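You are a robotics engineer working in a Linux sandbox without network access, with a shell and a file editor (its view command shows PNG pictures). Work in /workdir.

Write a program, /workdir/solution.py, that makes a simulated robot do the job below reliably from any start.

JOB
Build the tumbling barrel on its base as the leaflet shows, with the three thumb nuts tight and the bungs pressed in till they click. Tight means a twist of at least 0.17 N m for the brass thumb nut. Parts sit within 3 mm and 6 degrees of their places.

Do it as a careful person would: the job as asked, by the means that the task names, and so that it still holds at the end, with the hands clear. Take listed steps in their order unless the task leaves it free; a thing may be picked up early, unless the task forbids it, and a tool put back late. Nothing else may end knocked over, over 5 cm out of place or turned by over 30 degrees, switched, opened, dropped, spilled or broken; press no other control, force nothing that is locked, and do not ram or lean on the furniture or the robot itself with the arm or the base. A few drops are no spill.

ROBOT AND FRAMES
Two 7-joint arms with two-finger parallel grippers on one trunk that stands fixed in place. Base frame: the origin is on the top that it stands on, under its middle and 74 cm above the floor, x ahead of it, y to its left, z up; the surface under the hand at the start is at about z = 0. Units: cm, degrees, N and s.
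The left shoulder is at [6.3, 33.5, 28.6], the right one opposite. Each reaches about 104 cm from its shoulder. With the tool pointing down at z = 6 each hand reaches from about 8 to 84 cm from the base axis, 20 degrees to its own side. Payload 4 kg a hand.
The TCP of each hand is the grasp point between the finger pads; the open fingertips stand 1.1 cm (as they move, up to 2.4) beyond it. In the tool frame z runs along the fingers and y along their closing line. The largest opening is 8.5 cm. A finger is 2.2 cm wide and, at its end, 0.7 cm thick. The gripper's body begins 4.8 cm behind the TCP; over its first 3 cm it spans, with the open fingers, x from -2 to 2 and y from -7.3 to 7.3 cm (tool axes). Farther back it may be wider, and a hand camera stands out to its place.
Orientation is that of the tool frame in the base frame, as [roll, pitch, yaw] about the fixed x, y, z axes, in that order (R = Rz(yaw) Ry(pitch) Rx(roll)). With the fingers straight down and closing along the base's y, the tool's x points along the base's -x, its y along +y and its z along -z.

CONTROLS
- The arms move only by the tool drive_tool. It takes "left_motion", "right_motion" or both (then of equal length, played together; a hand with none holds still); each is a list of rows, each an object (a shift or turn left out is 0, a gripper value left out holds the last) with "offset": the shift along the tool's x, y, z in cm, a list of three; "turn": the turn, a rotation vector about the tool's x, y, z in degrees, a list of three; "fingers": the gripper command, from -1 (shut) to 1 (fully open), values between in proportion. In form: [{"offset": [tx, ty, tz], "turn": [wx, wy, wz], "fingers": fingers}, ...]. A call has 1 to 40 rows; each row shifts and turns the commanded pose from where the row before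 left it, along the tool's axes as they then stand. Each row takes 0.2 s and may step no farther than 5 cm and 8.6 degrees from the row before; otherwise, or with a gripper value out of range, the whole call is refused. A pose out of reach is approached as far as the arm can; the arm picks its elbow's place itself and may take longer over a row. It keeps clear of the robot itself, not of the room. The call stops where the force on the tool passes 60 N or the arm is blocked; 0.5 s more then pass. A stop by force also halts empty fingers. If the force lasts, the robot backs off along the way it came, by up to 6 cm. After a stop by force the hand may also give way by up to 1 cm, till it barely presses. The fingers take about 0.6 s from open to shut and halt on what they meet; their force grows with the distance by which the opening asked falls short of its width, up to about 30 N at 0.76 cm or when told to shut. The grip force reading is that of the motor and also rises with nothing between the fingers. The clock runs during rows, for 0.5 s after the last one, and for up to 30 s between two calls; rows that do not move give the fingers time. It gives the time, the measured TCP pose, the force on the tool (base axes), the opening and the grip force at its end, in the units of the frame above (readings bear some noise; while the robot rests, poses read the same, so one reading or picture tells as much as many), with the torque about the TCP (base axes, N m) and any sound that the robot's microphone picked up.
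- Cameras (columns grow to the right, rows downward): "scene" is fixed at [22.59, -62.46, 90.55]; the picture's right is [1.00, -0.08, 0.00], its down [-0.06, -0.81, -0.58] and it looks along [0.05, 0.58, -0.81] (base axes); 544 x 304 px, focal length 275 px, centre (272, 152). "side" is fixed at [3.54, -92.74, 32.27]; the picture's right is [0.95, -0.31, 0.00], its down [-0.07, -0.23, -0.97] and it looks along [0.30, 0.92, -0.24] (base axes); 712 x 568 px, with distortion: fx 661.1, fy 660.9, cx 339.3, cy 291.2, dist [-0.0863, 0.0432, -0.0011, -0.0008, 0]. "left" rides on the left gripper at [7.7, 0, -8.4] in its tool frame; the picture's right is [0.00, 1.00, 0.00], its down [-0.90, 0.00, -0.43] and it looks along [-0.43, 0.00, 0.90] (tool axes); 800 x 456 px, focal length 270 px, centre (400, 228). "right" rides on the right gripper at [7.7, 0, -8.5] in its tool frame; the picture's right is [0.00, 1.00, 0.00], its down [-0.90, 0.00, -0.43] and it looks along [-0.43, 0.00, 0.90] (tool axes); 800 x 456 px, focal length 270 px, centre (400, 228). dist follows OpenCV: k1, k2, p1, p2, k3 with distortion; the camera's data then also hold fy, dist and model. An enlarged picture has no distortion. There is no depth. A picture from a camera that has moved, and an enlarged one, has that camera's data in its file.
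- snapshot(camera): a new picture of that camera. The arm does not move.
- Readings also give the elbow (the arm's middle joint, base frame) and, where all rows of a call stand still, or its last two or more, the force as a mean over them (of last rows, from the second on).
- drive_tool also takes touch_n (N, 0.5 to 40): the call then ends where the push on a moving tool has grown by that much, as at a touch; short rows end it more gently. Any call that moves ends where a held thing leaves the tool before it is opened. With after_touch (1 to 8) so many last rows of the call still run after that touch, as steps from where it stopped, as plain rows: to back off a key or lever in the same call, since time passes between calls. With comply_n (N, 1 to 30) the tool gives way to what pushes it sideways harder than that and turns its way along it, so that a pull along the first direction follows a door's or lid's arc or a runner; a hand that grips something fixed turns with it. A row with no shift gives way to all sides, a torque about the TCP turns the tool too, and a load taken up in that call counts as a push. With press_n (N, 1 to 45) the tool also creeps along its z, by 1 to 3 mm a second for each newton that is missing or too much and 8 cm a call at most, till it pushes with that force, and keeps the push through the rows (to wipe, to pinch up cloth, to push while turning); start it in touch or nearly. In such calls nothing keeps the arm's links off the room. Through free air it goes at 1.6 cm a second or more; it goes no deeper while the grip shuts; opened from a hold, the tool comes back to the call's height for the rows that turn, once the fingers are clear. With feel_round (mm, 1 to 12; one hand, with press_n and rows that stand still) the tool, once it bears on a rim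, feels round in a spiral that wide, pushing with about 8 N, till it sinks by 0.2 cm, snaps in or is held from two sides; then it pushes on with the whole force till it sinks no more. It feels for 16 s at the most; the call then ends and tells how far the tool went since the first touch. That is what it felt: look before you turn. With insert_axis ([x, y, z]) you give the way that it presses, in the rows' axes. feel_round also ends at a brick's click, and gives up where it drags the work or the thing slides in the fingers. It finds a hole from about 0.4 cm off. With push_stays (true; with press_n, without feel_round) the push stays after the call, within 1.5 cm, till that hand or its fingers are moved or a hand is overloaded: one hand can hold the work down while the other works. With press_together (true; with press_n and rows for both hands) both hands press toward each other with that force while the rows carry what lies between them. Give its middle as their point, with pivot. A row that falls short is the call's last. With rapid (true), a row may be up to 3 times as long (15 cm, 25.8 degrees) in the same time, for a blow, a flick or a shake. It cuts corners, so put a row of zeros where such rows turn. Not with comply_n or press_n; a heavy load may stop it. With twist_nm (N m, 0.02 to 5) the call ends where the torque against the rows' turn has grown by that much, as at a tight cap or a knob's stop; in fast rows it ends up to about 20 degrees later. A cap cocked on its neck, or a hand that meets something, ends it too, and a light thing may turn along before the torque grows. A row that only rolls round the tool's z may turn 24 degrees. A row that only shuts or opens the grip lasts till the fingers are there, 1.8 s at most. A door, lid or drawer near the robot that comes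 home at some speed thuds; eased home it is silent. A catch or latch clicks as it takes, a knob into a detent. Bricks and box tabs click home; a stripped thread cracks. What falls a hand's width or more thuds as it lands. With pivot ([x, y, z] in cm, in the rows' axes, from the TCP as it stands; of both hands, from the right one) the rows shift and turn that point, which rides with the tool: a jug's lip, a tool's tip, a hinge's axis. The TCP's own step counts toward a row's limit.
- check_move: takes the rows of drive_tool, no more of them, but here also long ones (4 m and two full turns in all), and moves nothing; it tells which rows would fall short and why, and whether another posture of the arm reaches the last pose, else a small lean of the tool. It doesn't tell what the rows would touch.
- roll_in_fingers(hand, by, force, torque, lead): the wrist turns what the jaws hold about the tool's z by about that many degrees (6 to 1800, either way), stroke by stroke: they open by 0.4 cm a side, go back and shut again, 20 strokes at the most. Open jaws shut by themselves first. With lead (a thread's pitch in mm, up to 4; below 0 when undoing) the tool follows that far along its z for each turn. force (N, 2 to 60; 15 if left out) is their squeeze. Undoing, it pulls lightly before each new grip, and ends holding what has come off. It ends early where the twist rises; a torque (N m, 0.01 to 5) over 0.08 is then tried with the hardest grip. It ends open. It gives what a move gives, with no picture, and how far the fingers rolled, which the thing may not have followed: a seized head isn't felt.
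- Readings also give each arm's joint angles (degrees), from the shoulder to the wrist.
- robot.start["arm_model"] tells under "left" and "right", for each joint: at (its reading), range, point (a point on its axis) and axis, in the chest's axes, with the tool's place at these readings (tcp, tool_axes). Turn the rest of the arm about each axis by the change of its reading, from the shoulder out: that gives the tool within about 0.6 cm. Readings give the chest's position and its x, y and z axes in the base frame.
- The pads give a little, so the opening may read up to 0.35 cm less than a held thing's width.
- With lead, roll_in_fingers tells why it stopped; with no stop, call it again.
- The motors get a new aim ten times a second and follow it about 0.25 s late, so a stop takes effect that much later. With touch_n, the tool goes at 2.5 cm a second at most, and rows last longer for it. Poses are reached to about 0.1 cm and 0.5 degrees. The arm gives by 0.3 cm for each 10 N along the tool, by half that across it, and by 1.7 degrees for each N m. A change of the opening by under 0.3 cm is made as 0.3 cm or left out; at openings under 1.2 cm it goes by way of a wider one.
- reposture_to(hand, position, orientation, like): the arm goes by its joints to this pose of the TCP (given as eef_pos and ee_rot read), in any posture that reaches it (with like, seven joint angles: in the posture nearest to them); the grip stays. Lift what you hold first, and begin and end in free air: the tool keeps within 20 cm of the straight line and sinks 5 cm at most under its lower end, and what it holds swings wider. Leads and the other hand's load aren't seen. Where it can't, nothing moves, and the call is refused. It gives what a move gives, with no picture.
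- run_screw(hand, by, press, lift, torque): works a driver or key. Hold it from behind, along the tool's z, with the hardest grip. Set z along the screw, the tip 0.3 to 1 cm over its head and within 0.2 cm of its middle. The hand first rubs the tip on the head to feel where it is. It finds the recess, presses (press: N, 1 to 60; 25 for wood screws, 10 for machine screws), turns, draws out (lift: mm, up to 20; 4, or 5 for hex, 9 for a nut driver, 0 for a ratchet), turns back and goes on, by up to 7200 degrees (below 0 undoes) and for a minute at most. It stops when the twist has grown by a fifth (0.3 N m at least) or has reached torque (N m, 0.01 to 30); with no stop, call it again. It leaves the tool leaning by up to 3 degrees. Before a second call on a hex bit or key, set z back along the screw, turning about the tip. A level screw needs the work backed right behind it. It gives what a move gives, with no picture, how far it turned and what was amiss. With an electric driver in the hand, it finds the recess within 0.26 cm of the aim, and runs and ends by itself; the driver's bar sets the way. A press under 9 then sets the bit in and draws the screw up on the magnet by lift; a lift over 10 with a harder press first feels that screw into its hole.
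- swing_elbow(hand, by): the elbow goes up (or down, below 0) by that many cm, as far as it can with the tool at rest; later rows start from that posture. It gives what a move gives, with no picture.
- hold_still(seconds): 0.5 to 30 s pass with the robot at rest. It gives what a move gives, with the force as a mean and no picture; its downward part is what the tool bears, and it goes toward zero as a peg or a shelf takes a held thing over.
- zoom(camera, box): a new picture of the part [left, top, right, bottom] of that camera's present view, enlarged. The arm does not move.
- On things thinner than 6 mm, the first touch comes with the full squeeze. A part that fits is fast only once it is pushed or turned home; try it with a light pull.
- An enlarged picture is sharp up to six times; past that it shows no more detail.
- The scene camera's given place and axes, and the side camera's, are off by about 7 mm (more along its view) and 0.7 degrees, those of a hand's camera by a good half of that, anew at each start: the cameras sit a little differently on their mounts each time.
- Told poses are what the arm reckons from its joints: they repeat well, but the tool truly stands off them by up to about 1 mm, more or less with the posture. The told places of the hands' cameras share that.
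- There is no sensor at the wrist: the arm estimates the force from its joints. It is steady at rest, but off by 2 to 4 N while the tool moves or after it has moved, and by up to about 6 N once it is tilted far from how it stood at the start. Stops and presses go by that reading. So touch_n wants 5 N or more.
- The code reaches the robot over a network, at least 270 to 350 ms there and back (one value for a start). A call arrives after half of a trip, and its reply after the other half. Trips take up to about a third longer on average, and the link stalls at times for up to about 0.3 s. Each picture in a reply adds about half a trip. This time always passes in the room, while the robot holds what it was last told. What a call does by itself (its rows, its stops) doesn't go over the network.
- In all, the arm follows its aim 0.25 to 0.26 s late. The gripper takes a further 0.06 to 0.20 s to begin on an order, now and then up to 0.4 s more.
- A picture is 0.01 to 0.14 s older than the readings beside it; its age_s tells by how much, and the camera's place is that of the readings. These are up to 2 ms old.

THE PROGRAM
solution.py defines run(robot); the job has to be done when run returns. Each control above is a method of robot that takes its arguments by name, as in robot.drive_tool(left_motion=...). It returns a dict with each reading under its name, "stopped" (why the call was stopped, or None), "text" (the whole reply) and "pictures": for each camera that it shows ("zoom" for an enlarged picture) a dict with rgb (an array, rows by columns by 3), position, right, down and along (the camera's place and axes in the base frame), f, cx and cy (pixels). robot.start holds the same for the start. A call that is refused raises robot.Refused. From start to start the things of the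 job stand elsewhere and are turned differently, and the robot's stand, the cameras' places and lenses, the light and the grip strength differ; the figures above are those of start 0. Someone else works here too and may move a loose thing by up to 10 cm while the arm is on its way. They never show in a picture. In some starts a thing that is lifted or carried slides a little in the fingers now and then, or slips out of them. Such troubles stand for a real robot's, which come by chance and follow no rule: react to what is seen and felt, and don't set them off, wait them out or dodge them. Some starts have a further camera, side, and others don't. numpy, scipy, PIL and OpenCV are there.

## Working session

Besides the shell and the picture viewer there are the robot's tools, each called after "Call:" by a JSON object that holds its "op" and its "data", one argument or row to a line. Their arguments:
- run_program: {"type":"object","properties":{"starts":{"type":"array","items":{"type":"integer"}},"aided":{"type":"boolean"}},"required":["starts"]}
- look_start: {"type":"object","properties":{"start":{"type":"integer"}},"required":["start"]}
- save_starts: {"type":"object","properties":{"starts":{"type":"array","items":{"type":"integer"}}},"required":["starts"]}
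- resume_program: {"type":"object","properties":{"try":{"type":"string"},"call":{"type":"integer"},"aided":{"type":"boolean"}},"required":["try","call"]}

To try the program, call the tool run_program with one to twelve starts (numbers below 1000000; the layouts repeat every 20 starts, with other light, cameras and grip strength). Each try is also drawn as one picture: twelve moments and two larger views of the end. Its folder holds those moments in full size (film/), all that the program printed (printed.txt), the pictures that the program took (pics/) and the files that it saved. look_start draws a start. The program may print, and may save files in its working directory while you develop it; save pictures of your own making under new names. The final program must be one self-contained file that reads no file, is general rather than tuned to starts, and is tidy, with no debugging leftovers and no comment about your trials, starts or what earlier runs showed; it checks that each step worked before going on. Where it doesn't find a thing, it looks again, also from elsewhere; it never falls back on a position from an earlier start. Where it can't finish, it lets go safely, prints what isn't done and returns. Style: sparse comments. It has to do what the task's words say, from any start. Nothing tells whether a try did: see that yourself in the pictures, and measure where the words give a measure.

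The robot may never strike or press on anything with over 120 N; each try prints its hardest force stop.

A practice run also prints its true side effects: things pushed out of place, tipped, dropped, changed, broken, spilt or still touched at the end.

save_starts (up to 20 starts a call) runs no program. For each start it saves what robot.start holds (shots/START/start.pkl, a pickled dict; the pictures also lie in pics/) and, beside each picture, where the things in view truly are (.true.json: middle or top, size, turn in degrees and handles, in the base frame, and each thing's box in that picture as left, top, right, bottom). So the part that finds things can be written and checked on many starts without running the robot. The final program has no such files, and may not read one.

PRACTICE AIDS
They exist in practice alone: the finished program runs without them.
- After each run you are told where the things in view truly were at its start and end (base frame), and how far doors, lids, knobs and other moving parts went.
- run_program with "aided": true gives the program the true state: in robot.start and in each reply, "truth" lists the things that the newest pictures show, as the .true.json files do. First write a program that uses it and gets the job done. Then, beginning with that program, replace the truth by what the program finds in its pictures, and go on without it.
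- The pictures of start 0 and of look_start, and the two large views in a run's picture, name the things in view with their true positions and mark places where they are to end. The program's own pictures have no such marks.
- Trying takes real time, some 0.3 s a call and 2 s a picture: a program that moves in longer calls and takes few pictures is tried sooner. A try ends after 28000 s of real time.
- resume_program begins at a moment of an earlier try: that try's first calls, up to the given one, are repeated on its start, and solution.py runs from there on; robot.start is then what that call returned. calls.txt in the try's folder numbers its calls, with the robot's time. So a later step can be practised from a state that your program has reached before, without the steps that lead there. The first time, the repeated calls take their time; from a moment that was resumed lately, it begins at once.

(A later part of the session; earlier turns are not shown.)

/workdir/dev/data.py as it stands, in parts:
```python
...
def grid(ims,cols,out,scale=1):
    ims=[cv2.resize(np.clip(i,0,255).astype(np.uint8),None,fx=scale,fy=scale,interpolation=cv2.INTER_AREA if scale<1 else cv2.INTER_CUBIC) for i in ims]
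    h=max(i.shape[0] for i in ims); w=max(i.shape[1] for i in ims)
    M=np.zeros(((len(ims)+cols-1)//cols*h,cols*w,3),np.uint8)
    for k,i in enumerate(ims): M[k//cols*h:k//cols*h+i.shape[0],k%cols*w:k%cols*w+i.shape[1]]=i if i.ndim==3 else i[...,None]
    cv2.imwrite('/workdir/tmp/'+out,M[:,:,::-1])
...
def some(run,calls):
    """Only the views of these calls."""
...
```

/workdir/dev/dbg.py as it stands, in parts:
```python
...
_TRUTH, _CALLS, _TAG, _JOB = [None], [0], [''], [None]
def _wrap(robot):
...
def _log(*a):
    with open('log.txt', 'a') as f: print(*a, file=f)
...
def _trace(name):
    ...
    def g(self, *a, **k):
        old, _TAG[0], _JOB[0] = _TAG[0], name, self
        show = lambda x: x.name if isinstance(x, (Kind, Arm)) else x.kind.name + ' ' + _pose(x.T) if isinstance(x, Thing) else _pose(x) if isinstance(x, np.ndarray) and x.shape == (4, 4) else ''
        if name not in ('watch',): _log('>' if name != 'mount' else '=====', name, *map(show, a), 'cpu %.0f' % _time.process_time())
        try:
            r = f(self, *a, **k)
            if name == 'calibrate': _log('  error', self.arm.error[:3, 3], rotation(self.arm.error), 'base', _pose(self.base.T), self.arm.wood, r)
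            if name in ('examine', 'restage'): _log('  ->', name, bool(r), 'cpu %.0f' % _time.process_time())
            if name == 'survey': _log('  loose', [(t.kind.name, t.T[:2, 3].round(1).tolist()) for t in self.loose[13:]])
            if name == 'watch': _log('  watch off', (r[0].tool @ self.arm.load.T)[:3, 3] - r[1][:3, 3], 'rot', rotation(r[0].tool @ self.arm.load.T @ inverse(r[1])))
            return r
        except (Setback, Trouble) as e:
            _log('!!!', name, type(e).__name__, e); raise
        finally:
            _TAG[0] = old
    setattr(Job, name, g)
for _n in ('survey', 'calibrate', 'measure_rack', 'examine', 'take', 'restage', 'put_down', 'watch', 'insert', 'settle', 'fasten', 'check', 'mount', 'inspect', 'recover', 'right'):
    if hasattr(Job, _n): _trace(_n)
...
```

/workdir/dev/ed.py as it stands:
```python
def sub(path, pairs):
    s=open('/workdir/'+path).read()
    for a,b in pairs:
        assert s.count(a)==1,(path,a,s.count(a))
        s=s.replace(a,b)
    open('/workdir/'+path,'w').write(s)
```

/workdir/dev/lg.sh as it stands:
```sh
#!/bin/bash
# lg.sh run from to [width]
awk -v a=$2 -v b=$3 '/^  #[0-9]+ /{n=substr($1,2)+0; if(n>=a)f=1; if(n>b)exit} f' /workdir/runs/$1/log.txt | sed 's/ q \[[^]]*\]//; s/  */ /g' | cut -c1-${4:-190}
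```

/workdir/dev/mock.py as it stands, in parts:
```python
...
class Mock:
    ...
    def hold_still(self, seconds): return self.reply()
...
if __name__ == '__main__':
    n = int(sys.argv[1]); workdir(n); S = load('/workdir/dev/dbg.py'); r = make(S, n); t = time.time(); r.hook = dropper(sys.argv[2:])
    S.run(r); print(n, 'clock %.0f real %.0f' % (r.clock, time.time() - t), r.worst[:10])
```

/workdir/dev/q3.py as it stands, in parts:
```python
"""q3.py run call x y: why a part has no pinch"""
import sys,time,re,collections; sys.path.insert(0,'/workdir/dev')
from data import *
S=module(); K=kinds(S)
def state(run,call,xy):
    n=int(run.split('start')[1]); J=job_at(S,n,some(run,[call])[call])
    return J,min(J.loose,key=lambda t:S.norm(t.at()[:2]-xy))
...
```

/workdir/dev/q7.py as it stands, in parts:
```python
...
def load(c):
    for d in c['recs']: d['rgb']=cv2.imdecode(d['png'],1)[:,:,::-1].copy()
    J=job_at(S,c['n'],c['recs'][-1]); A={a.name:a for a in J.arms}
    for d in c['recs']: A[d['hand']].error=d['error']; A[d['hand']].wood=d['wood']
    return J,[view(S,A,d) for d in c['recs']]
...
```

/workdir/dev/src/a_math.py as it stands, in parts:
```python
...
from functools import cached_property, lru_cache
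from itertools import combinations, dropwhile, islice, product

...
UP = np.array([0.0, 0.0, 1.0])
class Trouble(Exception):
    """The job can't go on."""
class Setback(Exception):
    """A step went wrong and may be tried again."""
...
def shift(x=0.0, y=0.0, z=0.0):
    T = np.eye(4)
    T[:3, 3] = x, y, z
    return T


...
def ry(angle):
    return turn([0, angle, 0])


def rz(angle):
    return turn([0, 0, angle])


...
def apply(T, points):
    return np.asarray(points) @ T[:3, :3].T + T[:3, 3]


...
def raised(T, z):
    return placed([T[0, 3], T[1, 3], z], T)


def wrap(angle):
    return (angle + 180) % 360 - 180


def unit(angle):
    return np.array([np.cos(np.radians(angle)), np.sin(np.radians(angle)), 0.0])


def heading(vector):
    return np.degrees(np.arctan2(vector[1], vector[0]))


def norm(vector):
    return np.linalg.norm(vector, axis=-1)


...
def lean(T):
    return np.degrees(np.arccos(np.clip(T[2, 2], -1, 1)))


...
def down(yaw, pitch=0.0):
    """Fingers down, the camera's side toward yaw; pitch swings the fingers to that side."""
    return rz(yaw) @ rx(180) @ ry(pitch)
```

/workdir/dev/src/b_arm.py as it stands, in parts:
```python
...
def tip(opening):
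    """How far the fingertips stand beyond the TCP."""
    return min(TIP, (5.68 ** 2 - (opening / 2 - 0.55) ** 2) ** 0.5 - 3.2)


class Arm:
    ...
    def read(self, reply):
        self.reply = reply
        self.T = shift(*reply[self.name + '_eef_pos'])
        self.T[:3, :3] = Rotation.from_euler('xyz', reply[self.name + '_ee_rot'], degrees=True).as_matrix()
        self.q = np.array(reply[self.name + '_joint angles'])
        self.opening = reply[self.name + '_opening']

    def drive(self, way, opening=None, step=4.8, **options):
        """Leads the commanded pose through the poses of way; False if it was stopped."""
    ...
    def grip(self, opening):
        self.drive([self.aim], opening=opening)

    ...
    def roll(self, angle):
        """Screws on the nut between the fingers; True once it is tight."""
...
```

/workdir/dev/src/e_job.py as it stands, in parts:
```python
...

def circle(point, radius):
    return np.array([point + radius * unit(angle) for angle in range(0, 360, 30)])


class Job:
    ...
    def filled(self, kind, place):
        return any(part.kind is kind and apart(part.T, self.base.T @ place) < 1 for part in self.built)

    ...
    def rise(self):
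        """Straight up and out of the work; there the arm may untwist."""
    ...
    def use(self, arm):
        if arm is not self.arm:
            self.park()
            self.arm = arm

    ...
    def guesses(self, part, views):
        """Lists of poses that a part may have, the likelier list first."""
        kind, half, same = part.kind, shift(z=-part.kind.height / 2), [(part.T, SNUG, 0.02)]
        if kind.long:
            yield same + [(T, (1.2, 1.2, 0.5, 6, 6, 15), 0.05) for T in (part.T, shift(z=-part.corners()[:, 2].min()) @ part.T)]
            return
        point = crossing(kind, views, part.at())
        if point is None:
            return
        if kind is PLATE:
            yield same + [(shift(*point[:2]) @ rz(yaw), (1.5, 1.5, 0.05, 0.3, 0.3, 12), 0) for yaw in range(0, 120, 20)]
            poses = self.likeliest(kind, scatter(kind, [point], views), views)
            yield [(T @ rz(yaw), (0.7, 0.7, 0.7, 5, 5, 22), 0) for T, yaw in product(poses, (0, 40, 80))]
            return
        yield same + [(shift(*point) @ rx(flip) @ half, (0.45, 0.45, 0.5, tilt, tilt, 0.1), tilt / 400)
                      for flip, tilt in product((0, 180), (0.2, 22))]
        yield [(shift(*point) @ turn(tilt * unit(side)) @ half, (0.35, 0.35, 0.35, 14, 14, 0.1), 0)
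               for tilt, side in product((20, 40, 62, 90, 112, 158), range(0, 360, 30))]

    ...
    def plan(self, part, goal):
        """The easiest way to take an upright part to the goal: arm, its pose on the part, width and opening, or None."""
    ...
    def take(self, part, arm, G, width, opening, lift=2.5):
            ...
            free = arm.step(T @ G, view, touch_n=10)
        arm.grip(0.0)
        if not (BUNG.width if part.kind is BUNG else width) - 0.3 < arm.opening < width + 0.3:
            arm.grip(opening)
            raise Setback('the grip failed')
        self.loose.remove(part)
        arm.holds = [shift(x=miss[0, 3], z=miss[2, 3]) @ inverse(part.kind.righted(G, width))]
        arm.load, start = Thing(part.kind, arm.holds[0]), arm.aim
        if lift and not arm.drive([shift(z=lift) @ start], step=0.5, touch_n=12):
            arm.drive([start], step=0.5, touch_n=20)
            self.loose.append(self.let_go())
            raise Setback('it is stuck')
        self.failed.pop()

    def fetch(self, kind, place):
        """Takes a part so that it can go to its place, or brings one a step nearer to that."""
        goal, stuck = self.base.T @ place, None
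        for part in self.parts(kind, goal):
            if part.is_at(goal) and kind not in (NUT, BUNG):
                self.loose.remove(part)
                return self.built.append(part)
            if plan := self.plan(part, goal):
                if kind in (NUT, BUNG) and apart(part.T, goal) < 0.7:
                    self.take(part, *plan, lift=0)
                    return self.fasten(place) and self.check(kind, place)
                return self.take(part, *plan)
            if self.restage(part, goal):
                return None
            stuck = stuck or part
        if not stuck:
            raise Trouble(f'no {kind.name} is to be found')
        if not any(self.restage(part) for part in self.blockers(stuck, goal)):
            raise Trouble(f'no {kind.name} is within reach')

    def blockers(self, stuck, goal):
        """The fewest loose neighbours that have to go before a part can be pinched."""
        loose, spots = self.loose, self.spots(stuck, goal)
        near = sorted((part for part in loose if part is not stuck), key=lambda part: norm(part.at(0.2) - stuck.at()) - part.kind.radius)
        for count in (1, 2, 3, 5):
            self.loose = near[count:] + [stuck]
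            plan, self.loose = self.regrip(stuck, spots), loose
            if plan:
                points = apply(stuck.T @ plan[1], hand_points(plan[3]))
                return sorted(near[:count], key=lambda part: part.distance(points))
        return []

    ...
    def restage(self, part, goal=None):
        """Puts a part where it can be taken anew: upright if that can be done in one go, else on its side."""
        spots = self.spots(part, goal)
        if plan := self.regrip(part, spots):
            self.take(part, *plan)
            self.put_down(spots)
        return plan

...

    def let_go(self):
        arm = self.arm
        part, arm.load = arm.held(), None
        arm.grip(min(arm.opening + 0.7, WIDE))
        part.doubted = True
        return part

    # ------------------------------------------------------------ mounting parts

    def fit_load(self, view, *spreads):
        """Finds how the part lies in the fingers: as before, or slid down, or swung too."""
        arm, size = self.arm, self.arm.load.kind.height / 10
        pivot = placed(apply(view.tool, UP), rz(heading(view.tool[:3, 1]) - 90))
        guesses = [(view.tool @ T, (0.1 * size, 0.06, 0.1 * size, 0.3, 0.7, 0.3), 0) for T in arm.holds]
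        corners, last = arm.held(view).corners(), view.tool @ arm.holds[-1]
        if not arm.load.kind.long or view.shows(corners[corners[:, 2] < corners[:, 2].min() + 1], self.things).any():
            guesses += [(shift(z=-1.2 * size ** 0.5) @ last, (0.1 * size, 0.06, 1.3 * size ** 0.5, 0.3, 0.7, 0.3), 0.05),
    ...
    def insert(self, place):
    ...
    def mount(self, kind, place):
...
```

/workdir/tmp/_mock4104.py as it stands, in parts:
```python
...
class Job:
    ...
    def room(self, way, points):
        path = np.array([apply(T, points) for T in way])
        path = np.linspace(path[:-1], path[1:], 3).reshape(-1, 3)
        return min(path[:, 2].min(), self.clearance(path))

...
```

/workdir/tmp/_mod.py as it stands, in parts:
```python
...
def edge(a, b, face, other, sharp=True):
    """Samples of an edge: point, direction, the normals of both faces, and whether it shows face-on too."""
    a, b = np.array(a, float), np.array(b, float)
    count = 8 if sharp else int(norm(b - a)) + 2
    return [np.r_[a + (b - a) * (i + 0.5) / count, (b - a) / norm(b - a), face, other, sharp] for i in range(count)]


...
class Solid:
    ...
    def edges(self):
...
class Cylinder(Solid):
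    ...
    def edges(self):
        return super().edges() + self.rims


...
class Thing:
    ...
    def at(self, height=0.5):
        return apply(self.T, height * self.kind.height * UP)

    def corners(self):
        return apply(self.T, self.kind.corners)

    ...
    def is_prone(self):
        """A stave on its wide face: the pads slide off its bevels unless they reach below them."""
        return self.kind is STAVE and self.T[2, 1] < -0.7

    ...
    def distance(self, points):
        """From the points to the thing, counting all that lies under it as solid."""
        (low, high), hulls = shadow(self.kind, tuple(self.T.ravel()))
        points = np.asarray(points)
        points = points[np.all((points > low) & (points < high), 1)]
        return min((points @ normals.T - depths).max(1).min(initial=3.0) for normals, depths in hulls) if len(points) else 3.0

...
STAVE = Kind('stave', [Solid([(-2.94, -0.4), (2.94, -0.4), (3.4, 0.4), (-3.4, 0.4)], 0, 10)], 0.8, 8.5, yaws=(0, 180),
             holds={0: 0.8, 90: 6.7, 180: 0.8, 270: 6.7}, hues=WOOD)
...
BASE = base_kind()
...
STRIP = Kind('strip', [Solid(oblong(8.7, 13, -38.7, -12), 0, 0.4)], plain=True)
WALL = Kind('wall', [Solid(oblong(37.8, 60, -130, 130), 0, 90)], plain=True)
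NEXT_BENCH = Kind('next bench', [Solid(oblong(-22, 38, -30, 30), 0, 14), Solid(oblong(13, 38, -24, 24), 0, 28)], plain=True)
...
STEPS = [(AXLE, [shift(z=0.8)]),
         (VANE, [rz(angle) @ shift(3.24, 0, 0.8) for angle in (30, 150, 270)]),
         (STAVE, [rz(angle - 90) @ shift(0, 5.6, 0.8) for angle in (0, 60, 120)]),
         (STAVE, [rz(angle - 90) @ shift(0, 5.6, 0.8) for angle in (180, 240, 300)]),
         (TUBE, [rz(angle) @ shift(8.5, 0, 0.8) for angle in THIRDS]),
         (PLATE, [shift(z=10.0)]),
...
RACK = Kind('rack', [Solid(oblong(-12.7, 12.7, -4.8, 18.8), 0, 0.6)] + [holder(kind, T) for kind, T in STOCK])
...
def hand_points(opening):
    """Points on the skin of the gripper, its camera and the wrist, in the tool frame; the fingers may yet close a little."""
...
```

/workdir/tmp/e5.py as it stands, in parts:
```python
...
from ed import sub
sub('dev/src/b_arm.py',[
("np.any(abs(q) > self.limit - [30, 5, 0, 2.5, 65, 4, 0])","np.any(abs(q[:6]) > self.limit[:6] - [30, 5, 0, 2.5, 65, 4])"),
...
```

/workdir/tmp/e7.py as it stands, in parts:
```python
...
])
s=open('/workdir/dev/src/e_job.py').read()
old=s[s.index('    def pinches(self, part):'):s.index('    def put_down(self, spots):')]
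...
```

```bash
cd /workdir; cat > /tmp/e.py <<'EOF'
import sys; sys.path.insert(0,'/workdir/dev')
from ed import sub
sub('dev/src/b_arm.py',[('''        self.opening = reply[self.name + '_opening']
''','''        self.opening, self.force = reply[self.name + '_opening'], np.array(reply[self.name + '_ft_force'])
''')])
sub('dev/src/e_job.py',[
('step=0.5, touch_n=12):','step=0.5, touch_n=12 + np.clip(arm.force[2], 0, 20)):'),
('''            if self.restage(part, goal):
                return None
            stuck = stuck or part
        if not stuck:
            raise Trouble(f'no {kind.name} is to be found')
        if not any(self.restage(part) for part in self.blockers(stuck, goal)):
            raise Trouble(f'no {kind.name} is within reach')
''','''            if self.restage(part, goal) or self.tip_up(part):
                return None
            stuck = stuck or part
            if norm((part.at() - self.base.at())[:2]) < 13:
                break
        if not stuck:
            raise Trouble(f'no {kind.name} is to be found')
        if not (any(self.restage(part) for part in self.blockers(stuck, goal)) or self.shove(stuck)):
            raise Trouble(f'no {kind.name} is within reach')
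'''),
('''    # ------------------------------------------------------------ mounting parts
''','''    # ------------------------------------------------------------ pushing parts

    def slides(self, part, moves):
        """How many of the moves a part can follow on the bench before it runs into something."""
        body = apply(part.T, part.kind.edges[::2, :3]) + 0.2 * UP
        spare = {thing: min(thing.distance(body), 0) - 0.1 for thing in self.things if thing is not part}
        bodies = (apply(move, body) for move in moves)
        return len(list(takewhile(lambda body: body[:, 0].min() > 6 and all(thing.distance(body) > spare[thing] for thing in spare), bodies)))

    def effort(self, arm, path, opening, part):
        """The worst cost along a path on which the hand moves the part."""
        worst = self.cost(arm, path[0], opening, part, 12)
        for T in path[:0:-1]:
            if worst < np.inf:
                worst = max(worst, self.cost(arm, T, opening, Thing(part.kind, shift(z=-99)), skip=part))
        return worst

    def push(self, arm, part, path, opening=0.0, grip=None):
        """Brings the hand down beside a part and leads it along a path; returns whether nothing was in the way."""
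        self.use(arm)
        self.failed.append(path[0])
        self.move(shift(z=part.corners()[:, 2].max() + 2) @ path[0], opening)
        part.doubted = True
        if not arm.drive(path[:1], step=0.5, touch_n=8):
            raise Setback('the fingers met something')
        if grip:
            arm.grip(grip)
        return arm.drive(path[1:], step=0.5, touch_n=12)

    def shove(self, part):
        """Pushes a part along one of its axes to where there is more room."""
        kind, ways = part.kind, []
        for axis in [UP, -UP, *(unit(90 + angle) for angle in {(spin + yaw) % 360 for spin in kind.turns for yaw in kind.holds})]:
            axis = part.T[:3, :3] @ axis
            if abs(axis[2]) < 0.6:
                way, rear = unit(heading(axis)), part.at() + axis * ((part.corners() - part.at()) @ axis).min()
                run = self.slides(part, [shift(*step * way) for step in range(1, 11)])
                ways.append((run + norm((part.at() + run * way - self.base.at())[:2]), run, way, rear))
        for _, free, way, rear in sorted(ways, key=lambda way: -way[0]):
            for run in range(free, 1, -2):
                pushes = []
                for arm, yaw, pitch, depth in product(self.able, range(0, 360, 45), (0, 20, -20, 35, -35), (0.45, 0.1)):
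                    start = behind(rear - 0.5 * way - depth * UP, way, yaw, pitch)
                    path = [shift(*step * way) @ start for step in np.linspace(0, run + 0.5, run + 1)]
                    pushes.append((self.effort(arm, path, 0.0, part) + abs(pitch) / 15 - 3 * depth + 3 * (arm is not self.arm), arm, path))
                cost, arm, path = min(pushes, key=lambda push: push[0])
                if cost < np.inf:
                    self.push(arm, part, path)
                    part.T = shift(*max(0, (arm.T - path[0])[:3, 3] @ way - 0.5) * way) @ part.T
                    arm.drive([shift(*-0.4 * way) @ arm.aim])
                    self.rise()
                    return True
        return False

    def stops(self):
        """Frames along the low edges that a part can be pushed against; x points into the edge."""
        for thing in self.things:
            if thing.kind in (RACK, STRIP, BASE):
                outline = thing.kind.solids[0].outline
                for a, b in zip(outline, np.roll(outline, -1, 0)):
                    for point in np.linspace(a, b, int(norm(b - a) / 2) + 3)[1:-1]:
                        yield thing.T @ shift(*point) @ rz(heading(b - a) + 90)

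    def tip_up(self, part):
        """Slides a prone stave end-on to a stop and tips it up there with a fingertip."""
        if not part.is_prone():
            return False
        middle, length, drags = part.at() * [1, 1, 0], heading(part.T[:, 2]), []
        for stop in self.stops():
            way, swing = apply(stop, [-5.6, 0, 0]) - middle, wrap(2 * (heading(stop[:, 0]) - length)) / 2
            drags.append((norm(way) + abs(swing) / 10, way, swing, stop))
        for size, way, swing, stop in sorted(drags, key=lambda drag: drag[0]):
            moves = [shift(*(middle + share * way)) @ rz(share * swing) @ shift(*-middle) for share in np.linspace(0, 1, int(size) + 2)]
            if self.slides(part, moves) < len(moves):
                continue
            stave = Thing(STAVE, moves[-1] @ part.T)
            arc = [stop @ shift(*point) for point in TIPPING]
            tips = [(self.effort(arm, path, 0.0, stave, part) + abs(pitch) / 15 + 3 * (arm is not self.arm), arm, path)
                    for arm, yaw, pitch in product(self.able, (0, 180), (0, 15, -15))
                    for path in [[T @ behind(0 * UP, unit(0), yaw, pitch) for T in arc]]]
            cages = [(self.effort(arm, path, 7.8, part) + abs(pitch) / 15 + abs(station - 5) / 2 + 3 * (arm is not self.arm), arm, path)
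                     for arm, yaw, pitch, station in product(self.able, (0, 180), (0, 20, -20), (5, 2.5, 7.5))
                     for path in [[move @ raised(shift(*part.at(station / 10)), 0.12 + abs(pitch) / 80) @ down(length + yaw, pitch) @ shift(z=-tip(6.6))
                                   for move in moves]]]
            (cost, arm, path), (more, other, arc) = (min(plans, key=lambda plan: plan[0]) for plans in (cages, tips))
            if cost + more < np.inf:
                self.push(arm, part, path, 7.8, 6.6)
                arm.grip(7.8)
                self.rise()
                part.T = stave.T
                self.push(other, part, arc[:2])
                other.drive(arc[2:], step=0.6)
                part.T = stop @ shift(-0.4) @ rz(90)
                self.rise()
                return True
        return False

    # ------------------------------------------------------------ mounting parts
'''),
('''    def effort(self, arm, path, opening, part):
        """The worst cost along a path on which the hand moves the part."""
        worst = self.cost(arm, path[0], opening, part, 12)
        for T in path[:0:-1]:
            if worst < np.inf:
                worst = max(worst, self.cost(arm, T, opening, Thing(part.kind, shift(z=-99)), skip=part))
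        return worst
''','''    def effort(self, arm, path, opening, part):
        """The worst cost along a path on which the hand moves a part."""
        loose, self.loose, worst = self.loose, [other for other in self.loose if other is not part], 0
        for T in path[::-1]:
            worst = worst if worst == np.inf else max(worst, self.cost(arm, T, opening))
        self.loose = loose
        return worst
'''),
('self.effort(arm, path, 0.0, stave, part)','self.effort(arm, path, 0.0, part)'),
('''                    start = behind(rear - 0.5 * way - depth * UP, way, yaw, pitch)
''','''                    start = behind(rear - 0.5 * way - depth * UP, way, yaw, pitch)
                    if self.cost(arm, start, 0.0, part, 12) == np.inf:
                        continue
'''),
('min(pushes, key=lambda push: push[0])','min(pushes, key=lambda push: push[0], default=(np.inf, None, None))'),
('''def circle(point, radius):''','''# The way of a fingertip that tips a stave up against a stop at x = 0.
TIPPING = [(-11.3, 0, 0.15), (-9.9, 0, 0.15)] + [apply(shift(-0.4 * unit(a)[1]) @ ry(a), [-9.75, 0, 0]) + [0, 0, 0.15 * unit(a)[0]] for a in range(0, 91, 5)]


def behind(point, way, yaw, pitch):
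    """The pose at which the shut fingers' tip, about to push along way, is at a point."""
    T = down(heading(way) + yaw, pitch)
    points = apply(T, hand_points(0.0))
    tips = points[points[:, 2] < points[:, 2].min() + 0.5]
    front = tips.mean(0) + way * ((tips - tips.mean(0)) @ way).max()
    return shift(*(point - front)[:2], max(point[2], 0.12) - tips[:, 2].min()) @ T


def circle(point, radius):'''),
])
sub('dev/src/a_math.py',[('combinations, dropwhile, islice, product','combinations, islice, product, takewhile')])
sub('dev/dbg.py',[("'inspect', 'recover', 'right')","'shove', 'tip_up', 'push')"),("if name in ('examine', 'restage')","if name in ('examine', 'restage', 'shove', 'tip_up')")])
EOF
python3 /tmp/e.py; grep -n dropwhile dev/src/*.py; cat > dev/res.py <<'EOF'

# dev overlay: goes on from the state recorded in an earlier try; _FROM = (run, call of the record)
def _restore(robot):
    src, call = _FROM
    n, recs = int(src.split('start')[1]), []
    with open('/workdir/runs/%s/views.pkl' % src, 'rb') as f:
        while not recs or recs[-1]['call'] < call: recs.append(_pk.load(f))
    robot.start = _pk.load(open('/workdir/shots/%d/start.pkl' % (n % 20), 'rb'))
    job, rec = Job(robot), recs[-1]
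    K = {k.name: k for k in globals().values() if isinstance(k, Kind)}
    K['mast'] = K['shoulder'] = K['column']; K['fittings'] = K['strip']
    for k in ('fixed', 'built', 'loose'): setattr(job, k, [Thing(K[a], T) for a, T in rec['world'][k]])
    job.base, job.rack = job.built[0], job.fixed[3]; job.station = job.rack.T @ shift(y=-18)
    job.fixed[5:] = [Thing(STRIP, job.station), Thing(WALL, job.station), *(Thing(NEXT_BENCH, job.station @ shift(y=y)) for y in (80, -100))]
    for arm in job.arms:
        last = [d for d in recs if d['hand'] == arm.name and d['wood'] is not None]
        if last: arm.error, arm.wood = last[-1]['error'], last[-1]['wood']; job.able.append(arm)
        if arm.name == rec['hand']: job.arm = arm
    reply = robot.hold_still(seconds=0.5)
    for arm in job.arms: arm.read(reply); arm.aim = arm.T
    for part in job.loose: part.doubted = lean(part.T) > 8
    job.loose = [p for p in job.loose if not any(p.kind is q.kind and q is not p and norm(p.at() - q.at()) < 0 for q in job.loose)]
    _JOB[0] = job
    return job
def run(robot):
    _wrap(robot)
    job = _restore(robot)
    job.rise()
    try:
        todo = [(kind, place) for kind, places in STEPS for place in places if not job.filled(kind, place)]
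        for kind, place in todo[:_COUNT]: job.mount(kind, place)
        print('done')
    except Trouble as e: print('GAVE UP', e)
    _log('ALL', [(t['name'][-5:], t['centre'], t['tilt']) for t in _TRUTH[0] or []])
EOF
cat > dev/mkres.sh <<'EOF'
#!/bin/bash
# mkres.sh run call mounts
cd /workdir; echo "_FROM, _COUNT = ('$1', $2), $3" > tmp/from.py; ./mk.sh dev/dbg.py tmp/from.py dev/res.py
EOF
chmod +x dev/mkres.sh; dev/lg.sh 034_start120 216 262 | grep -v '^ #' | cut -c1-170 | head -30
cat > dev/q9.py <<'EOF'
"""q9.py run call x y: dry run of tip_up and shove"""
import sys,time; sys.path.insert(0,'/workdir/dev')
from q3 import *
J,part=state(sys.argv[1],int(sys.argv[2]),np.array(sys.argv[3:5],float)); T0=part.T.copy()
class Done(Exception): pass
def push(arm,part,path,opening=0,grip=None):
    print('  push',arm.name,opening,path[0][:3,3],path[-1][:3,3],'yaw %.0f %.0f pitch %.0f'%(S.heading(path[0][:,0]),S.heading(path[-1][:,0]),180-S.lean(path[0]))); 
    if not grip: raise Done
J.push=push; J.rise=lambda:0
for a in J.arms: a.grip=lambda o:0
print(part.kind.name,part.at(),part.at()-J.base.T[:3,3],part.T[:3,2],part.is_prone())
for f in (J.tip_up,J.shove):
    t=time.time(); part.T=T0
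    try: print(f.__name__,f(part))
    except Done: print(f.__name__,'planned')
    print('  t %.0f'%(time.time()-t))
EOF

```

```text
 best [217] take stave 0.90 [0.9 0.91] [33.46 18.06 0.58] yaw -90.0 lean 0.0 moved [-0.03 0.06 0. ] ERR [-0.04 0.07 -0.02] tilt 0
 best [219] take stave 0.89 [0.89 0.92] [33.49 18.07 0.59] yaw -90.0 lean 0.1 moved [0.02 0.01 0.01] ERR [-0.02 0.08 -0.01] tilt 0
> insert [-5.6 0. 0.8] yaw 90.0 lean 0.0 cpu 67
DROPPED stave row 21 of 28
!!! insert Setback it slipped out of the fingers
> search stave [25.44 5.66 4. ] cpu 68
 best [226, 228, 230, 232] search stave 0.68 [0.68 0.5 0.47 0.39 0.34 0.45] [14.48 20.63 0.35] yaw 33.1 lean 89.6 moved [-0.22 0.14 -0.45] ERR [-0.04 0.02 -0.02] tilt 90
> examine stave [14.48 20.63 0.35] yaw 33.1 lean 89.6 cpu 78
 best [234, 236] examine stave 0.62 [0.62 0.62 0.62] [14.55 20.51 0.4 ] yaw 32.8 lean 89.7 moved [ 0.06 -0.11 0.05] ERR [ 0.04 -0.09 0.03] tilt 90
 -> examine True cpu 79
> restage stave [14.55 20.51 0.4 ] yaw 32.8 lean 89.7 [25.89 -0.02 0.8 ] yaw 89.9 lean 0.0 cpu 79
> take stave [14.55 20.51 0.4 ] yaw 32.8 lean 89.7 left [ 0.01 -1.47 8.18] yaw 90.0 lean 45.0 cpu 80
 best [239] take stave 0.69 [0.69 0.75] [14.51 20.53 0.4 ] yaw 33.0 lean 89.9 moved [-0.03 0.02 0. ] ERR [-0.01 -0.07 0.01] tilt 90
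 best [241] take stave 0.66 [0.66 0.67] [14.44 20.61 0.38] yaw 33.0 lean 89.9 moved [-0.08 0.08 -0.02] ERR [-0.08 0.01 -0.01] tilt 90
 best [243] take stave 0.66 [0.66 0.67] [14.45 20.59 0.38] yaw 32.6 lean 89.9 moved [ 0.01 -0.02 -0. ] ERR [-0.05 0.01 -0.01] tilt 90
!!! take Setback the grip failed
!!! restage Setback the grip failed
> examine stave [14.45 20.59 0.38] yaw 32.6 lean 89.9 cpu 82
 best [249, 251] examine stave 0.61 [0.61 0.63 0.63] [14.43 20.71 0.45] yaw 33.5 lean 90.4 moved [-0.01 0.12 0.07] ERR [-0.03 -0.02 0.01] tilt 90
 -> examine True cpu 82
> restage stave [ 8.91 29.05 0.37] yaw -146.5 lean 89.6 [25.89 -0.02 0.8 ] yaw 89.9 lean 0.0 cpu 82
> take stave [ 8.91 29.05 0.37] yaw -146.5 lean 89.6 left [-0.01 -1.47 9.23] yaw 90.0 lean 135.0 cpu 83
 best [254] take stave 0.74 [0.74 0.78] [ 8.88 28.94 0.39] yaw -146.0 lean 89.8 moved [-0.04 -0.1 0.02] ERR [-0.03 -0.1 0.01] tilt 90
 best [256] take stave 0.76 [0.76 0.79] [ 8.91 28.99 0.43] yaw -146.2 lean 90.0 moved [0.04 0.04 0.03] ERR [-0.01 -0.07 0.03] tilt 90
!!! take Setback the grip failed
!!! restage Setback the grip failed
> examine stave [ 8.91 28.99 0.43] yaw -146.2 lean 90.0 cpu 84
```

```bash
cd /workdir; export OMP_NUM_THREADS=1; (python3 dev/q9.py 034_start120 237 12 25;  python3 dev/q9.py 034_start132 76 39.5 -7;  python3 dev/q9.py 034_start123 443 29.6 1.8) > tmp/o1.txt 2>&1 & (python3 dev/q9.py 034_start123 423 19.8 -11;  python3 dev/q9.py 034_start123 423 45 -6) > tmp/o2.txt 2>&1; wait; cat tmp/o1.txt tmp/o2.txt
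```

```text
stave [11.84 24.71  0.43] [-19.65  24.74   0.43] [-0.54  0.84  0.01] True
  push right 7.8 [10.81 26.31  2.03] [11.29 20.47  2.03] yaw -57 -0 pitch 20
  push right 0 [ 6.95 20.47  2.81] [ 8.35 20.47  2.81] yaw 0 0 pitch 15
tip_up planned
  t 1
shove False
  t 0
vane [ 40.35 -11.87   2.43] [ 3.89 -1.82  2.43] [ 0.17 -0.98  0.  ] False
tip_up False
  t 0
  push left 0 [39.74 -5.16  4.75] [40.18 -7.62  4.75] yaw 10 10 pitch 35
shove planned
  t 2
tube [29.59  1.83  0.7 ] [-1.92 11.83  0.7 ] [-0.99  0.11  0.  ] False
tip_up False
  t 0
  push right 0 [22.84  3.12  2.67] [33.28  2.01  2.67] yaw 84 84 pitch 35
shove planned
  t 1
stave [ 19.74 -11.42   0.88] [-11.77  -1.42   0.88] [0.32 0.95 0.03] True
tip_up False
  t 8
  push right 0 [21.59 -4.68  3.  ] [ 19.19 -11.78   3.  ] yaw 116 116 pitch 35
shove planned
  t 2
stave [45.11 -6.06  0.23] [13.6   3.94  0.23] [0.   1.   0.01] False
tip_up False
  t 0
shove False
  t 1
```

```bash
cd /workdir; dev/lg.sh 034_start123 303 335 | grep -v '^ #' | cut -c1-170 | sed -n 4,12p; python3 - <<'EOF'
import sys; sys.path.insert(0,'/workdir/dev')
from data import *
b=some('034_start123',[312,314,316,318,320,322]); print(list(b))
grid([d['rgb'] for d in b.values()][-4:],2,'a.png',0.8); print([ (n,T[:3,3]) for n,T in b[max(b)]['world']['fixed']])
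EOF
```

```text
DROPPED stave row 2 of 9
!!! insert Setback it slipped out of the fingers
> search stave [41.28 4.18 4. ] cpu 186
 best [311, 313, 315, 317] search stave 0.70 [0.61 0.62 0.62 0.62 0.62 0.7 0.36] [ 45.13 -11.1 0.38] yaw 180.0 lean 90.3 moved [ 0.47 -0.12 -0.05] ERR [ 0.44 -0.1 -0.04] 
> examine stave [ 45.13 -11.1 0.38] yaw 180.0 lean 90.3 cpu 197
 best [319, 321] examine stave 0.77 [0.77 0.77 0.77] [ 45.09 -11.06 0.17] yaw 179.8 lean 89.2 moved [-0.05 0.04 -0.22] ERR [ 0.41 -0.06 -0.17] tilt 90
 -> examine True cpu 198
> restage stave [ 45.09 -11.06 0.17] yaw 179.8 lean 89.2 [37.08 -9.99 0.8 ] yaw -90.1 lean 0.0 cpu 198
 -> restage False cpu 200
[322]
[('column', array([0., 0., 0.])), ('column', array([  6.  , -32.98,   0.  ])), ('column', array([ 6.  , 33.02,  0.  ])), ('rack', array([31.52,  8.06, -0.03])), ('leaflet', array([ 47.93, -10.  ,  -0.05])), ('strip', array([31.57, -9.94, -0.03])), ('wall', array([31.57, -9.94, -0.03])), ('next bench', array([31.33, 70.06, -0.01])), ('next bench', array([  31.87, -109.94,   -0.06]))]
```

View /workdir/tmp/a.png

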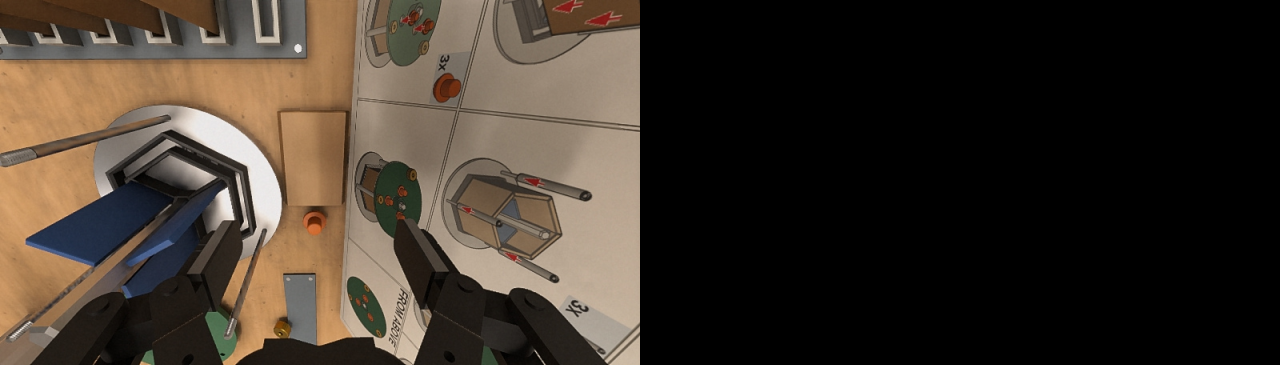

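```bash
cd /workdir; cat > /tmp/e.py <<'EOF'
import sys,re; sys.path.insert(0,'/workdir/dev')
from ed import sub
s=open('/workdir/dev/src/e_job.py').read()
a=s.index('    def shove(self, part):'); b=s.index('    def stops(self):')
s=s[:a]+'''    def shove(self, part):
        """Pushes a part along one of its axes, as far as it goes and away from the base."""
        kind, shoves = part.kind, []
        for axis in [UP, -UP, *(unit(90 + angle) for angle in {(spin + yaw) % 360 for spin in kind.turns for yaw in kind.holds})]:
            axis = part.T[:3, :3] @ axis
            if abs(axis[2]) < 0.6:
                way, rear = unit(heading(axis)), part.at() + axis * ((part.corners() - part.at()) @ axis).min()
                for run in range(self.slides(part, [shift(*step * way) for step in range(1, 11)]), 1, -2):
                    shoves.append((run + norm((part.at() + run * way - self.base.at())[:2]), run, way, rear))
        for _, run, way, rear in sorted(shoves, key=lambda shove: -shove[0]):
            starts = (behind(rear - 0.5 * way - depth * UP, way, yaw, pitch)
                      for depth, pitch, yaw in product((0.45, 0.1), (0, 20, -20, 35, -35), range(0, 360, 45)))
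            paths = [[shift(*step * way) @ T for step in np.linspace(0, run + 0.5, run + 1)]
                     for T in starts if part.distance(apply(T, hand_points(0.0))) > 0.1]
            if plan := self.easiest_path(part, paths, 0.0):
                arm, path = plan
                self.push(part, arm, path, 0.0)
                part.T = shift(*max(0, (arm.T - path[0])[:3, 3] @ way - 0.5) * way) @ part.T
                arm.drive([shift(*-0.4 * way) @ arm.aim])
                self.rise()
                return True
        return False

'''+s[b:]
a=s.index('    def effort(self'); b=s.index('    def shove(self, part):')
s=s[:a]+'''    def easiest_path(self, part, paths, opening):
        """The arm and the path, of those on which the hand would move a part, that are least awkward; or None."""
        loose, self.loose, best, plan = self.loose, [other for other in self.loose if other is not part], np.inf, None
        for (rank, path), arm in product(enumerate(paths), self.able):
            worst, extra = 0, 3 * rank / len(paths) + 3 * (arm is not self.arm)
            for T in path[::-1]:
                if worst + extra < best:
                    worst = max(worst, self.cost(arm, T, opening, limit=best - extra))
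            if worst + extra < best:
                best, plan = worst + extra, (arm, path)
        self.loose = loose
        return plan

    def push(self, part, arm, path, opening, grip=None):
        """Brings the hand down beside a part and leads it along a path until something is in the way."""
        self.use(arm)
        self.failed.append(path[0])
        self.move(shift(z=part.corners()[:, 2].max() + 2) @ path[0], opening)
        part.doubted = True
        if not arm.drive(path[:1], step=0.5, touch_n=8):
            raise Setback('the fingers met something')
        if grip:
            arm.grip(grip)
        arm.drive(path[1:], step=0.5, touch_n=12)

'''+s[b:]
a=s.index('            stave = Thing(STAVE, moves[-1]'); b=s.index('    # ------------------------------------------------------------ mounting parts')
s=s[:a]+'''            cages = [raised(shift(*part.at(station)), 0.12 + abs(pitch) / 80) @ down(length + yaw, pitch) @ shift(z=-tip(6.6))
                     for station, pitch, yaw in product((0.5, 0.25, 0.75), (0, 20, -20), (0, 180))]
            tips = [behind(0 * UP, unit(0), yaw, pitch) for pitch, yaw in product((0, 15, -15), (0, 180))]
            drag = self.easiest_path(part, [[move @ T for move in moves] for T in cages], 7.8)
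            if arc := drag and self.easiest_path(part, [[stop @ shift(*point) @ T for point in TIPPING] for T in tips], 0.0):
                self.push(part, *drag, 7.8, 6.6)
                self.arm.grip(7.8)
                self.rise()
                part.T = moves[-1] @ part.T
                self.push(part, arc[0], arc[1][:2], 0.0)
                self.arm.drive(arc[1][2:], step=0.6)
                part.T = stop @ shift(-0.4) @ rz(90)
                self.rise()
                return True
        return False

'''+s[b:]
open('/workdir/dev/src/e_job.py','w').write(s)
sub('dev/src/e_job.py',[('''        bodies = (apply(move, body) for move in moves)
        return len(list(takewhile(lambda body: body[:, 0].min() > 6 and all(thing.distance(body) > spare[thing] for thing in spare), bodies)))
''','''        for count, move in enumerate(moves):
            if apply(move, part.at())[0] < min(12, part.at()[0] - 0.5) or any(thing.distance(apply(move, body)) < spare[thing] for thing in spare):
                return count
        return len(moves)
'''),
('''            yield same + [(T, (1.2, 1.2, 0.5, 6, 6, 15), 0.05) for T in (part.T, shift(z=-part.corners()[:, 2].min()) @ part.T)]
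''','''            yield same + [(T @ rz(yaw), (1.2, 1.2, 0.5, 6, 6, 15), 0.05)
                          for T, yaw in product((part.T, shift(z=-part.corners()[:, 2].min()) @ part.T), kind.yaws)]
'''),
('''        if not (any(self.restage(part) for part in self.blockers(stuck, goal)) or self.shove(stuck)):
''','''        near = sorted((part for part in self.loose if part is not stuck), key=lambda part: norm(part.at(0.2) - stuck.at()) - part.kind.radius)
        if not (any(self.restage(part) for part in self.blockers(stuck, goal, near)) or self.shove(stuck)
                or any(self.restage(part) for part in near[:2] if stuck.distance(part.corners()) < 3)):
'''),
('''    def blockers(self, stuck, goal):
        """The fewest loose neighbours that have to go before a part can be pinched."""
        loose, spots = self.loose, self.spots(stuck, goal)
        near = sorted((part for part in loose if part is not stuck), key=lambda part: norm(part.at(0.2) - stuck.at()) - part.kind.radius)
''','''    def blockers(self, stuck, goal, near):
        """The fewest of its loose neighbours that have to go before a part can be pinched."""
        loose, spots = self.loose, self.spots(stuck, goal)
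''')])
sub('dev/src/a_math.py',[(', takewhile','')])
sub('dev/q9.py',[('def push(arm,part,path','def push(part,arm,path')])
EOF
python3 /tmp/e.py; export OMP_NUM_THREADS=1; (python3 dev/q9.py 034_start120 237 12 25;  python3 dev/q9.py 034_start132 76 39.5 -7;  python3 dev/q9.py 034_start123 443 29.6 1.8) > tmp/o1.txt 2>&1 & (python3 dev/q9.py 034_start123 423 19.8 -11;  python3 dev/q9.py 034_start123 423 45 -6) > tmp/o2.txt 2>&1; wait; cat tmp/o1.txt tmp/o2.txt; dev/mkres.sh 034_start120 237 1; sed -n 235,239p runs/034_start120/calls.txt | cut -c1-100
```

```text
stave [11.84 24.71  0.43] [-19.65  24.74   0.43] [-0.54  0.84  0.01] True
  push right 7.8 [13.52 22.1   2.03] [16.29 20.47  2.03] yaw 123 180 pitch 20
  push right 0.0 [ 6.95 20.47  2.81] [ 8.35 20.47  2.81] yaw 0 0 pitch 15
tip_up planned
  t 1
shove False
  t 0
vane [ 40.35 -11.87   2.43] [ 3.89 -1.82  2.43] [ 0.17 -0.98  0.  ] False
tip_up False
  t 0
  push left 0.0 [ 41.15 -18.72   4.75] [ 40.19 -13.3    4.75] yaw -125 -125 pitch 35
shove planned
  t 2
tube [29.59  1.83  0.7 ] [-1.92 11.83  0.7 ] [-0.99  0.11  0.  ] False
tip_up False
  t 0
  push right 0.0 [22.84  3.12  2.67] [33.28  2.01  2.67] yaw 84 84 pitch 35
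shove planned
  t 0
stave [ 19.74 -11.42   0.88] [-11.77  -1.42   0.88] [0.32 0.95 0.03] True
tip_up False
  t 5
  push right 0.0 [21.59 -4.68  3.35] [ 19.19 -11.78   3.35] yaw 116 116 pitch 35
shove planned
  t 2
stave [45.11 -6.06  0.23] [13.6   3.94  0.23] [0.   1.   0.01] False
tip_up False
  t 0
shove False
  t 1
1841 solution.py
235 534.8 s drive_tool
236 535.2 s zoom
237 537.6 s drive_tool
238 537.9 s zoom
239 539.2 s snapshot
```

```bash
cd /workdir && ls && cat mk.sh && cat dev/mkres.sh && cat dev/res.py && cat dev/drop.py && wc -l dev/src/*.py
```

```text
__pycache__
bak
dev
mk.sh
pics
runs
shots
solution.py
start0
tmp
#!/bin/bash
cd /workdir
cat dev/src/*.py "$@" > solution.py && python3 -m py_compile solution.py && wc -l solution.py
#!/bin/bash
# mkres.sh run call mounts
cd /workdir; echo "_FROM, _COUNT = ('$1', $2), $3" > tmp/from.py; ./mk.sh dev/dbg.py tmp/from.py dev/res.py

# dev overlay: goes on from the state recorded in an earlier try; _FROM = (run, call of the record)
def _restore(robot):
    src, call = _FROM
    n, recs = int(src.split('start')[1]), []
    with open('/workdir/runs/%s/views.pkl' % src, 'rb') as f:
        while not recs or recs[-1]['call'] < call: recs.append(_pk.load(f))
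    robot.start = _pk.load(open('/workdir/shots/%d/start.pkl' % (n % 20), 'rb'))
    job, rec = Job(robot), recs[-1]
    K = {k.name: k for k in globals().values() if isinstance(k, Kind)}
    K['mast'] = K['shoulder'] = K['column']; K['fittings'] = K['strip']
    for k in ('fixed', 'built', 'loose'): setattr(job, k, [Thing(K[a], T) for a, T in rec['world'][k]])
    job.base, job.rack = job.built[0], job.fixed[3]; job.station = job.rack.T @ shift(y=-18)
    job.fixed[5:] = [Thing(STRIP, job.station), Thing(WALL, job.station), *(Thing(NEXT_BENCH, job.station @ shift(y=y)) for y in (80, -100))]
    for arm in job.arms:
        last = [d for d in recs if d['hand'] == arm.name and d['wood'] is not None]
        if last: arm.error, arm.wood = last[-1]['error'], last[-1]['wood']; job.able.append(arm)
        if arm.name == rec['hand']: job.arm = arm
    reply = robot.hold_still(seconds=0.5)
    for arm in job.arms: arm.read(reply); arm.aim = arm.T
    for part in job.loose: part.doubted = lean(part.T) > 8
    job.loose = [p for p in job.loose if not any(p.kind is q.kind and q is not p and norm(p.at() - q.at()) < 0 for q in job.loose)]
    _JOB[0] = job
    return job
def run(robot):
    _wrap(robot)
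    job = _restore(robot)
    job.rise()
    try:
        todo = [(kind, place) for kind, places in STEPS for place in places if not job.filled(kind, place)]
        for kind, place in todo[:_COUNT]: job.mount(kind, place)
        print('done')
    except Trouble as e: print('GAVE UP', e)
    _log('ALL', [(t['name'][-5:], t['centre'], t['tilt']) for t in _TRUTH[0] or []])

_P = dict(axle=0.5, vane=0.35, stave=0.3, tube=0.35, plate=0.5, nut=0.25, bung=0.25)
_run2, _mount, _N = run, Job.mount, [0]
def _go_on(self, kind, place):
    _N[0] += 1
    try:
        _mount(self, kind, place)
    except Trouble as e:
        print('GAVE UP', kind.name, e); _log('GAVE UP', kind.name, e, [(t['centre'], t['tilt']) for t in _TRUTH[0] or [] if kind.name in t['name']])
        if kind is PLATE: raise
        if self.arm.load:
            with suppress(Setback): self.put_down(self.spots(self.arm.held()))
Job.mount = _go_on
def run(robot):
    rng = np.random.default_rng(int(abs(robot.start['pictures']['scene']['position'][0]) * 1e4) + 1)
    f, seen = robot.drive_tool, set()
    def g(**kw):
        job = _JOB[0]
        key = 'left_motion' if 'left_motion' in kw else 'right_motion'
        rows = kw[key]
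        if job and job.arm.load and len(kw) == 1 and len(rows) > 5 and _TAG[0] == 'insert' and _N[0] not in seen:
            seen.add(_N[0])
            if rng.random() < _P[job.arm.load.kind.name]:
                k = int(rng.integers(1, len(rows)))
                rows = rows[:k + 2] + [{} for _ in range(max(0, k + 2 - len(rows)))]
                rows[k]['fingers'] = float((job.arm.opening + 0.8) / 4.26 - 1)
                _log('DROPPED', job.arm.load.kind.name, 'row', k, 'of', len(kw[key]))
                f(**{key: rows})
                r = f(**{key: [{}, {}, {'fingers': -1}, {}, {}]})
                r['stopped'] = 'dropped'
                return r
        return f(**kw)
    robot.drive_tool = g
    _run2(robot)
  108 dev/src/a_math.py
  187 dev/src/b_arm.py
  280 dev/src/c_shapes.py
  357 dev/src/d_view.py
  787 dev/src/e_job.py
 1719 total
```

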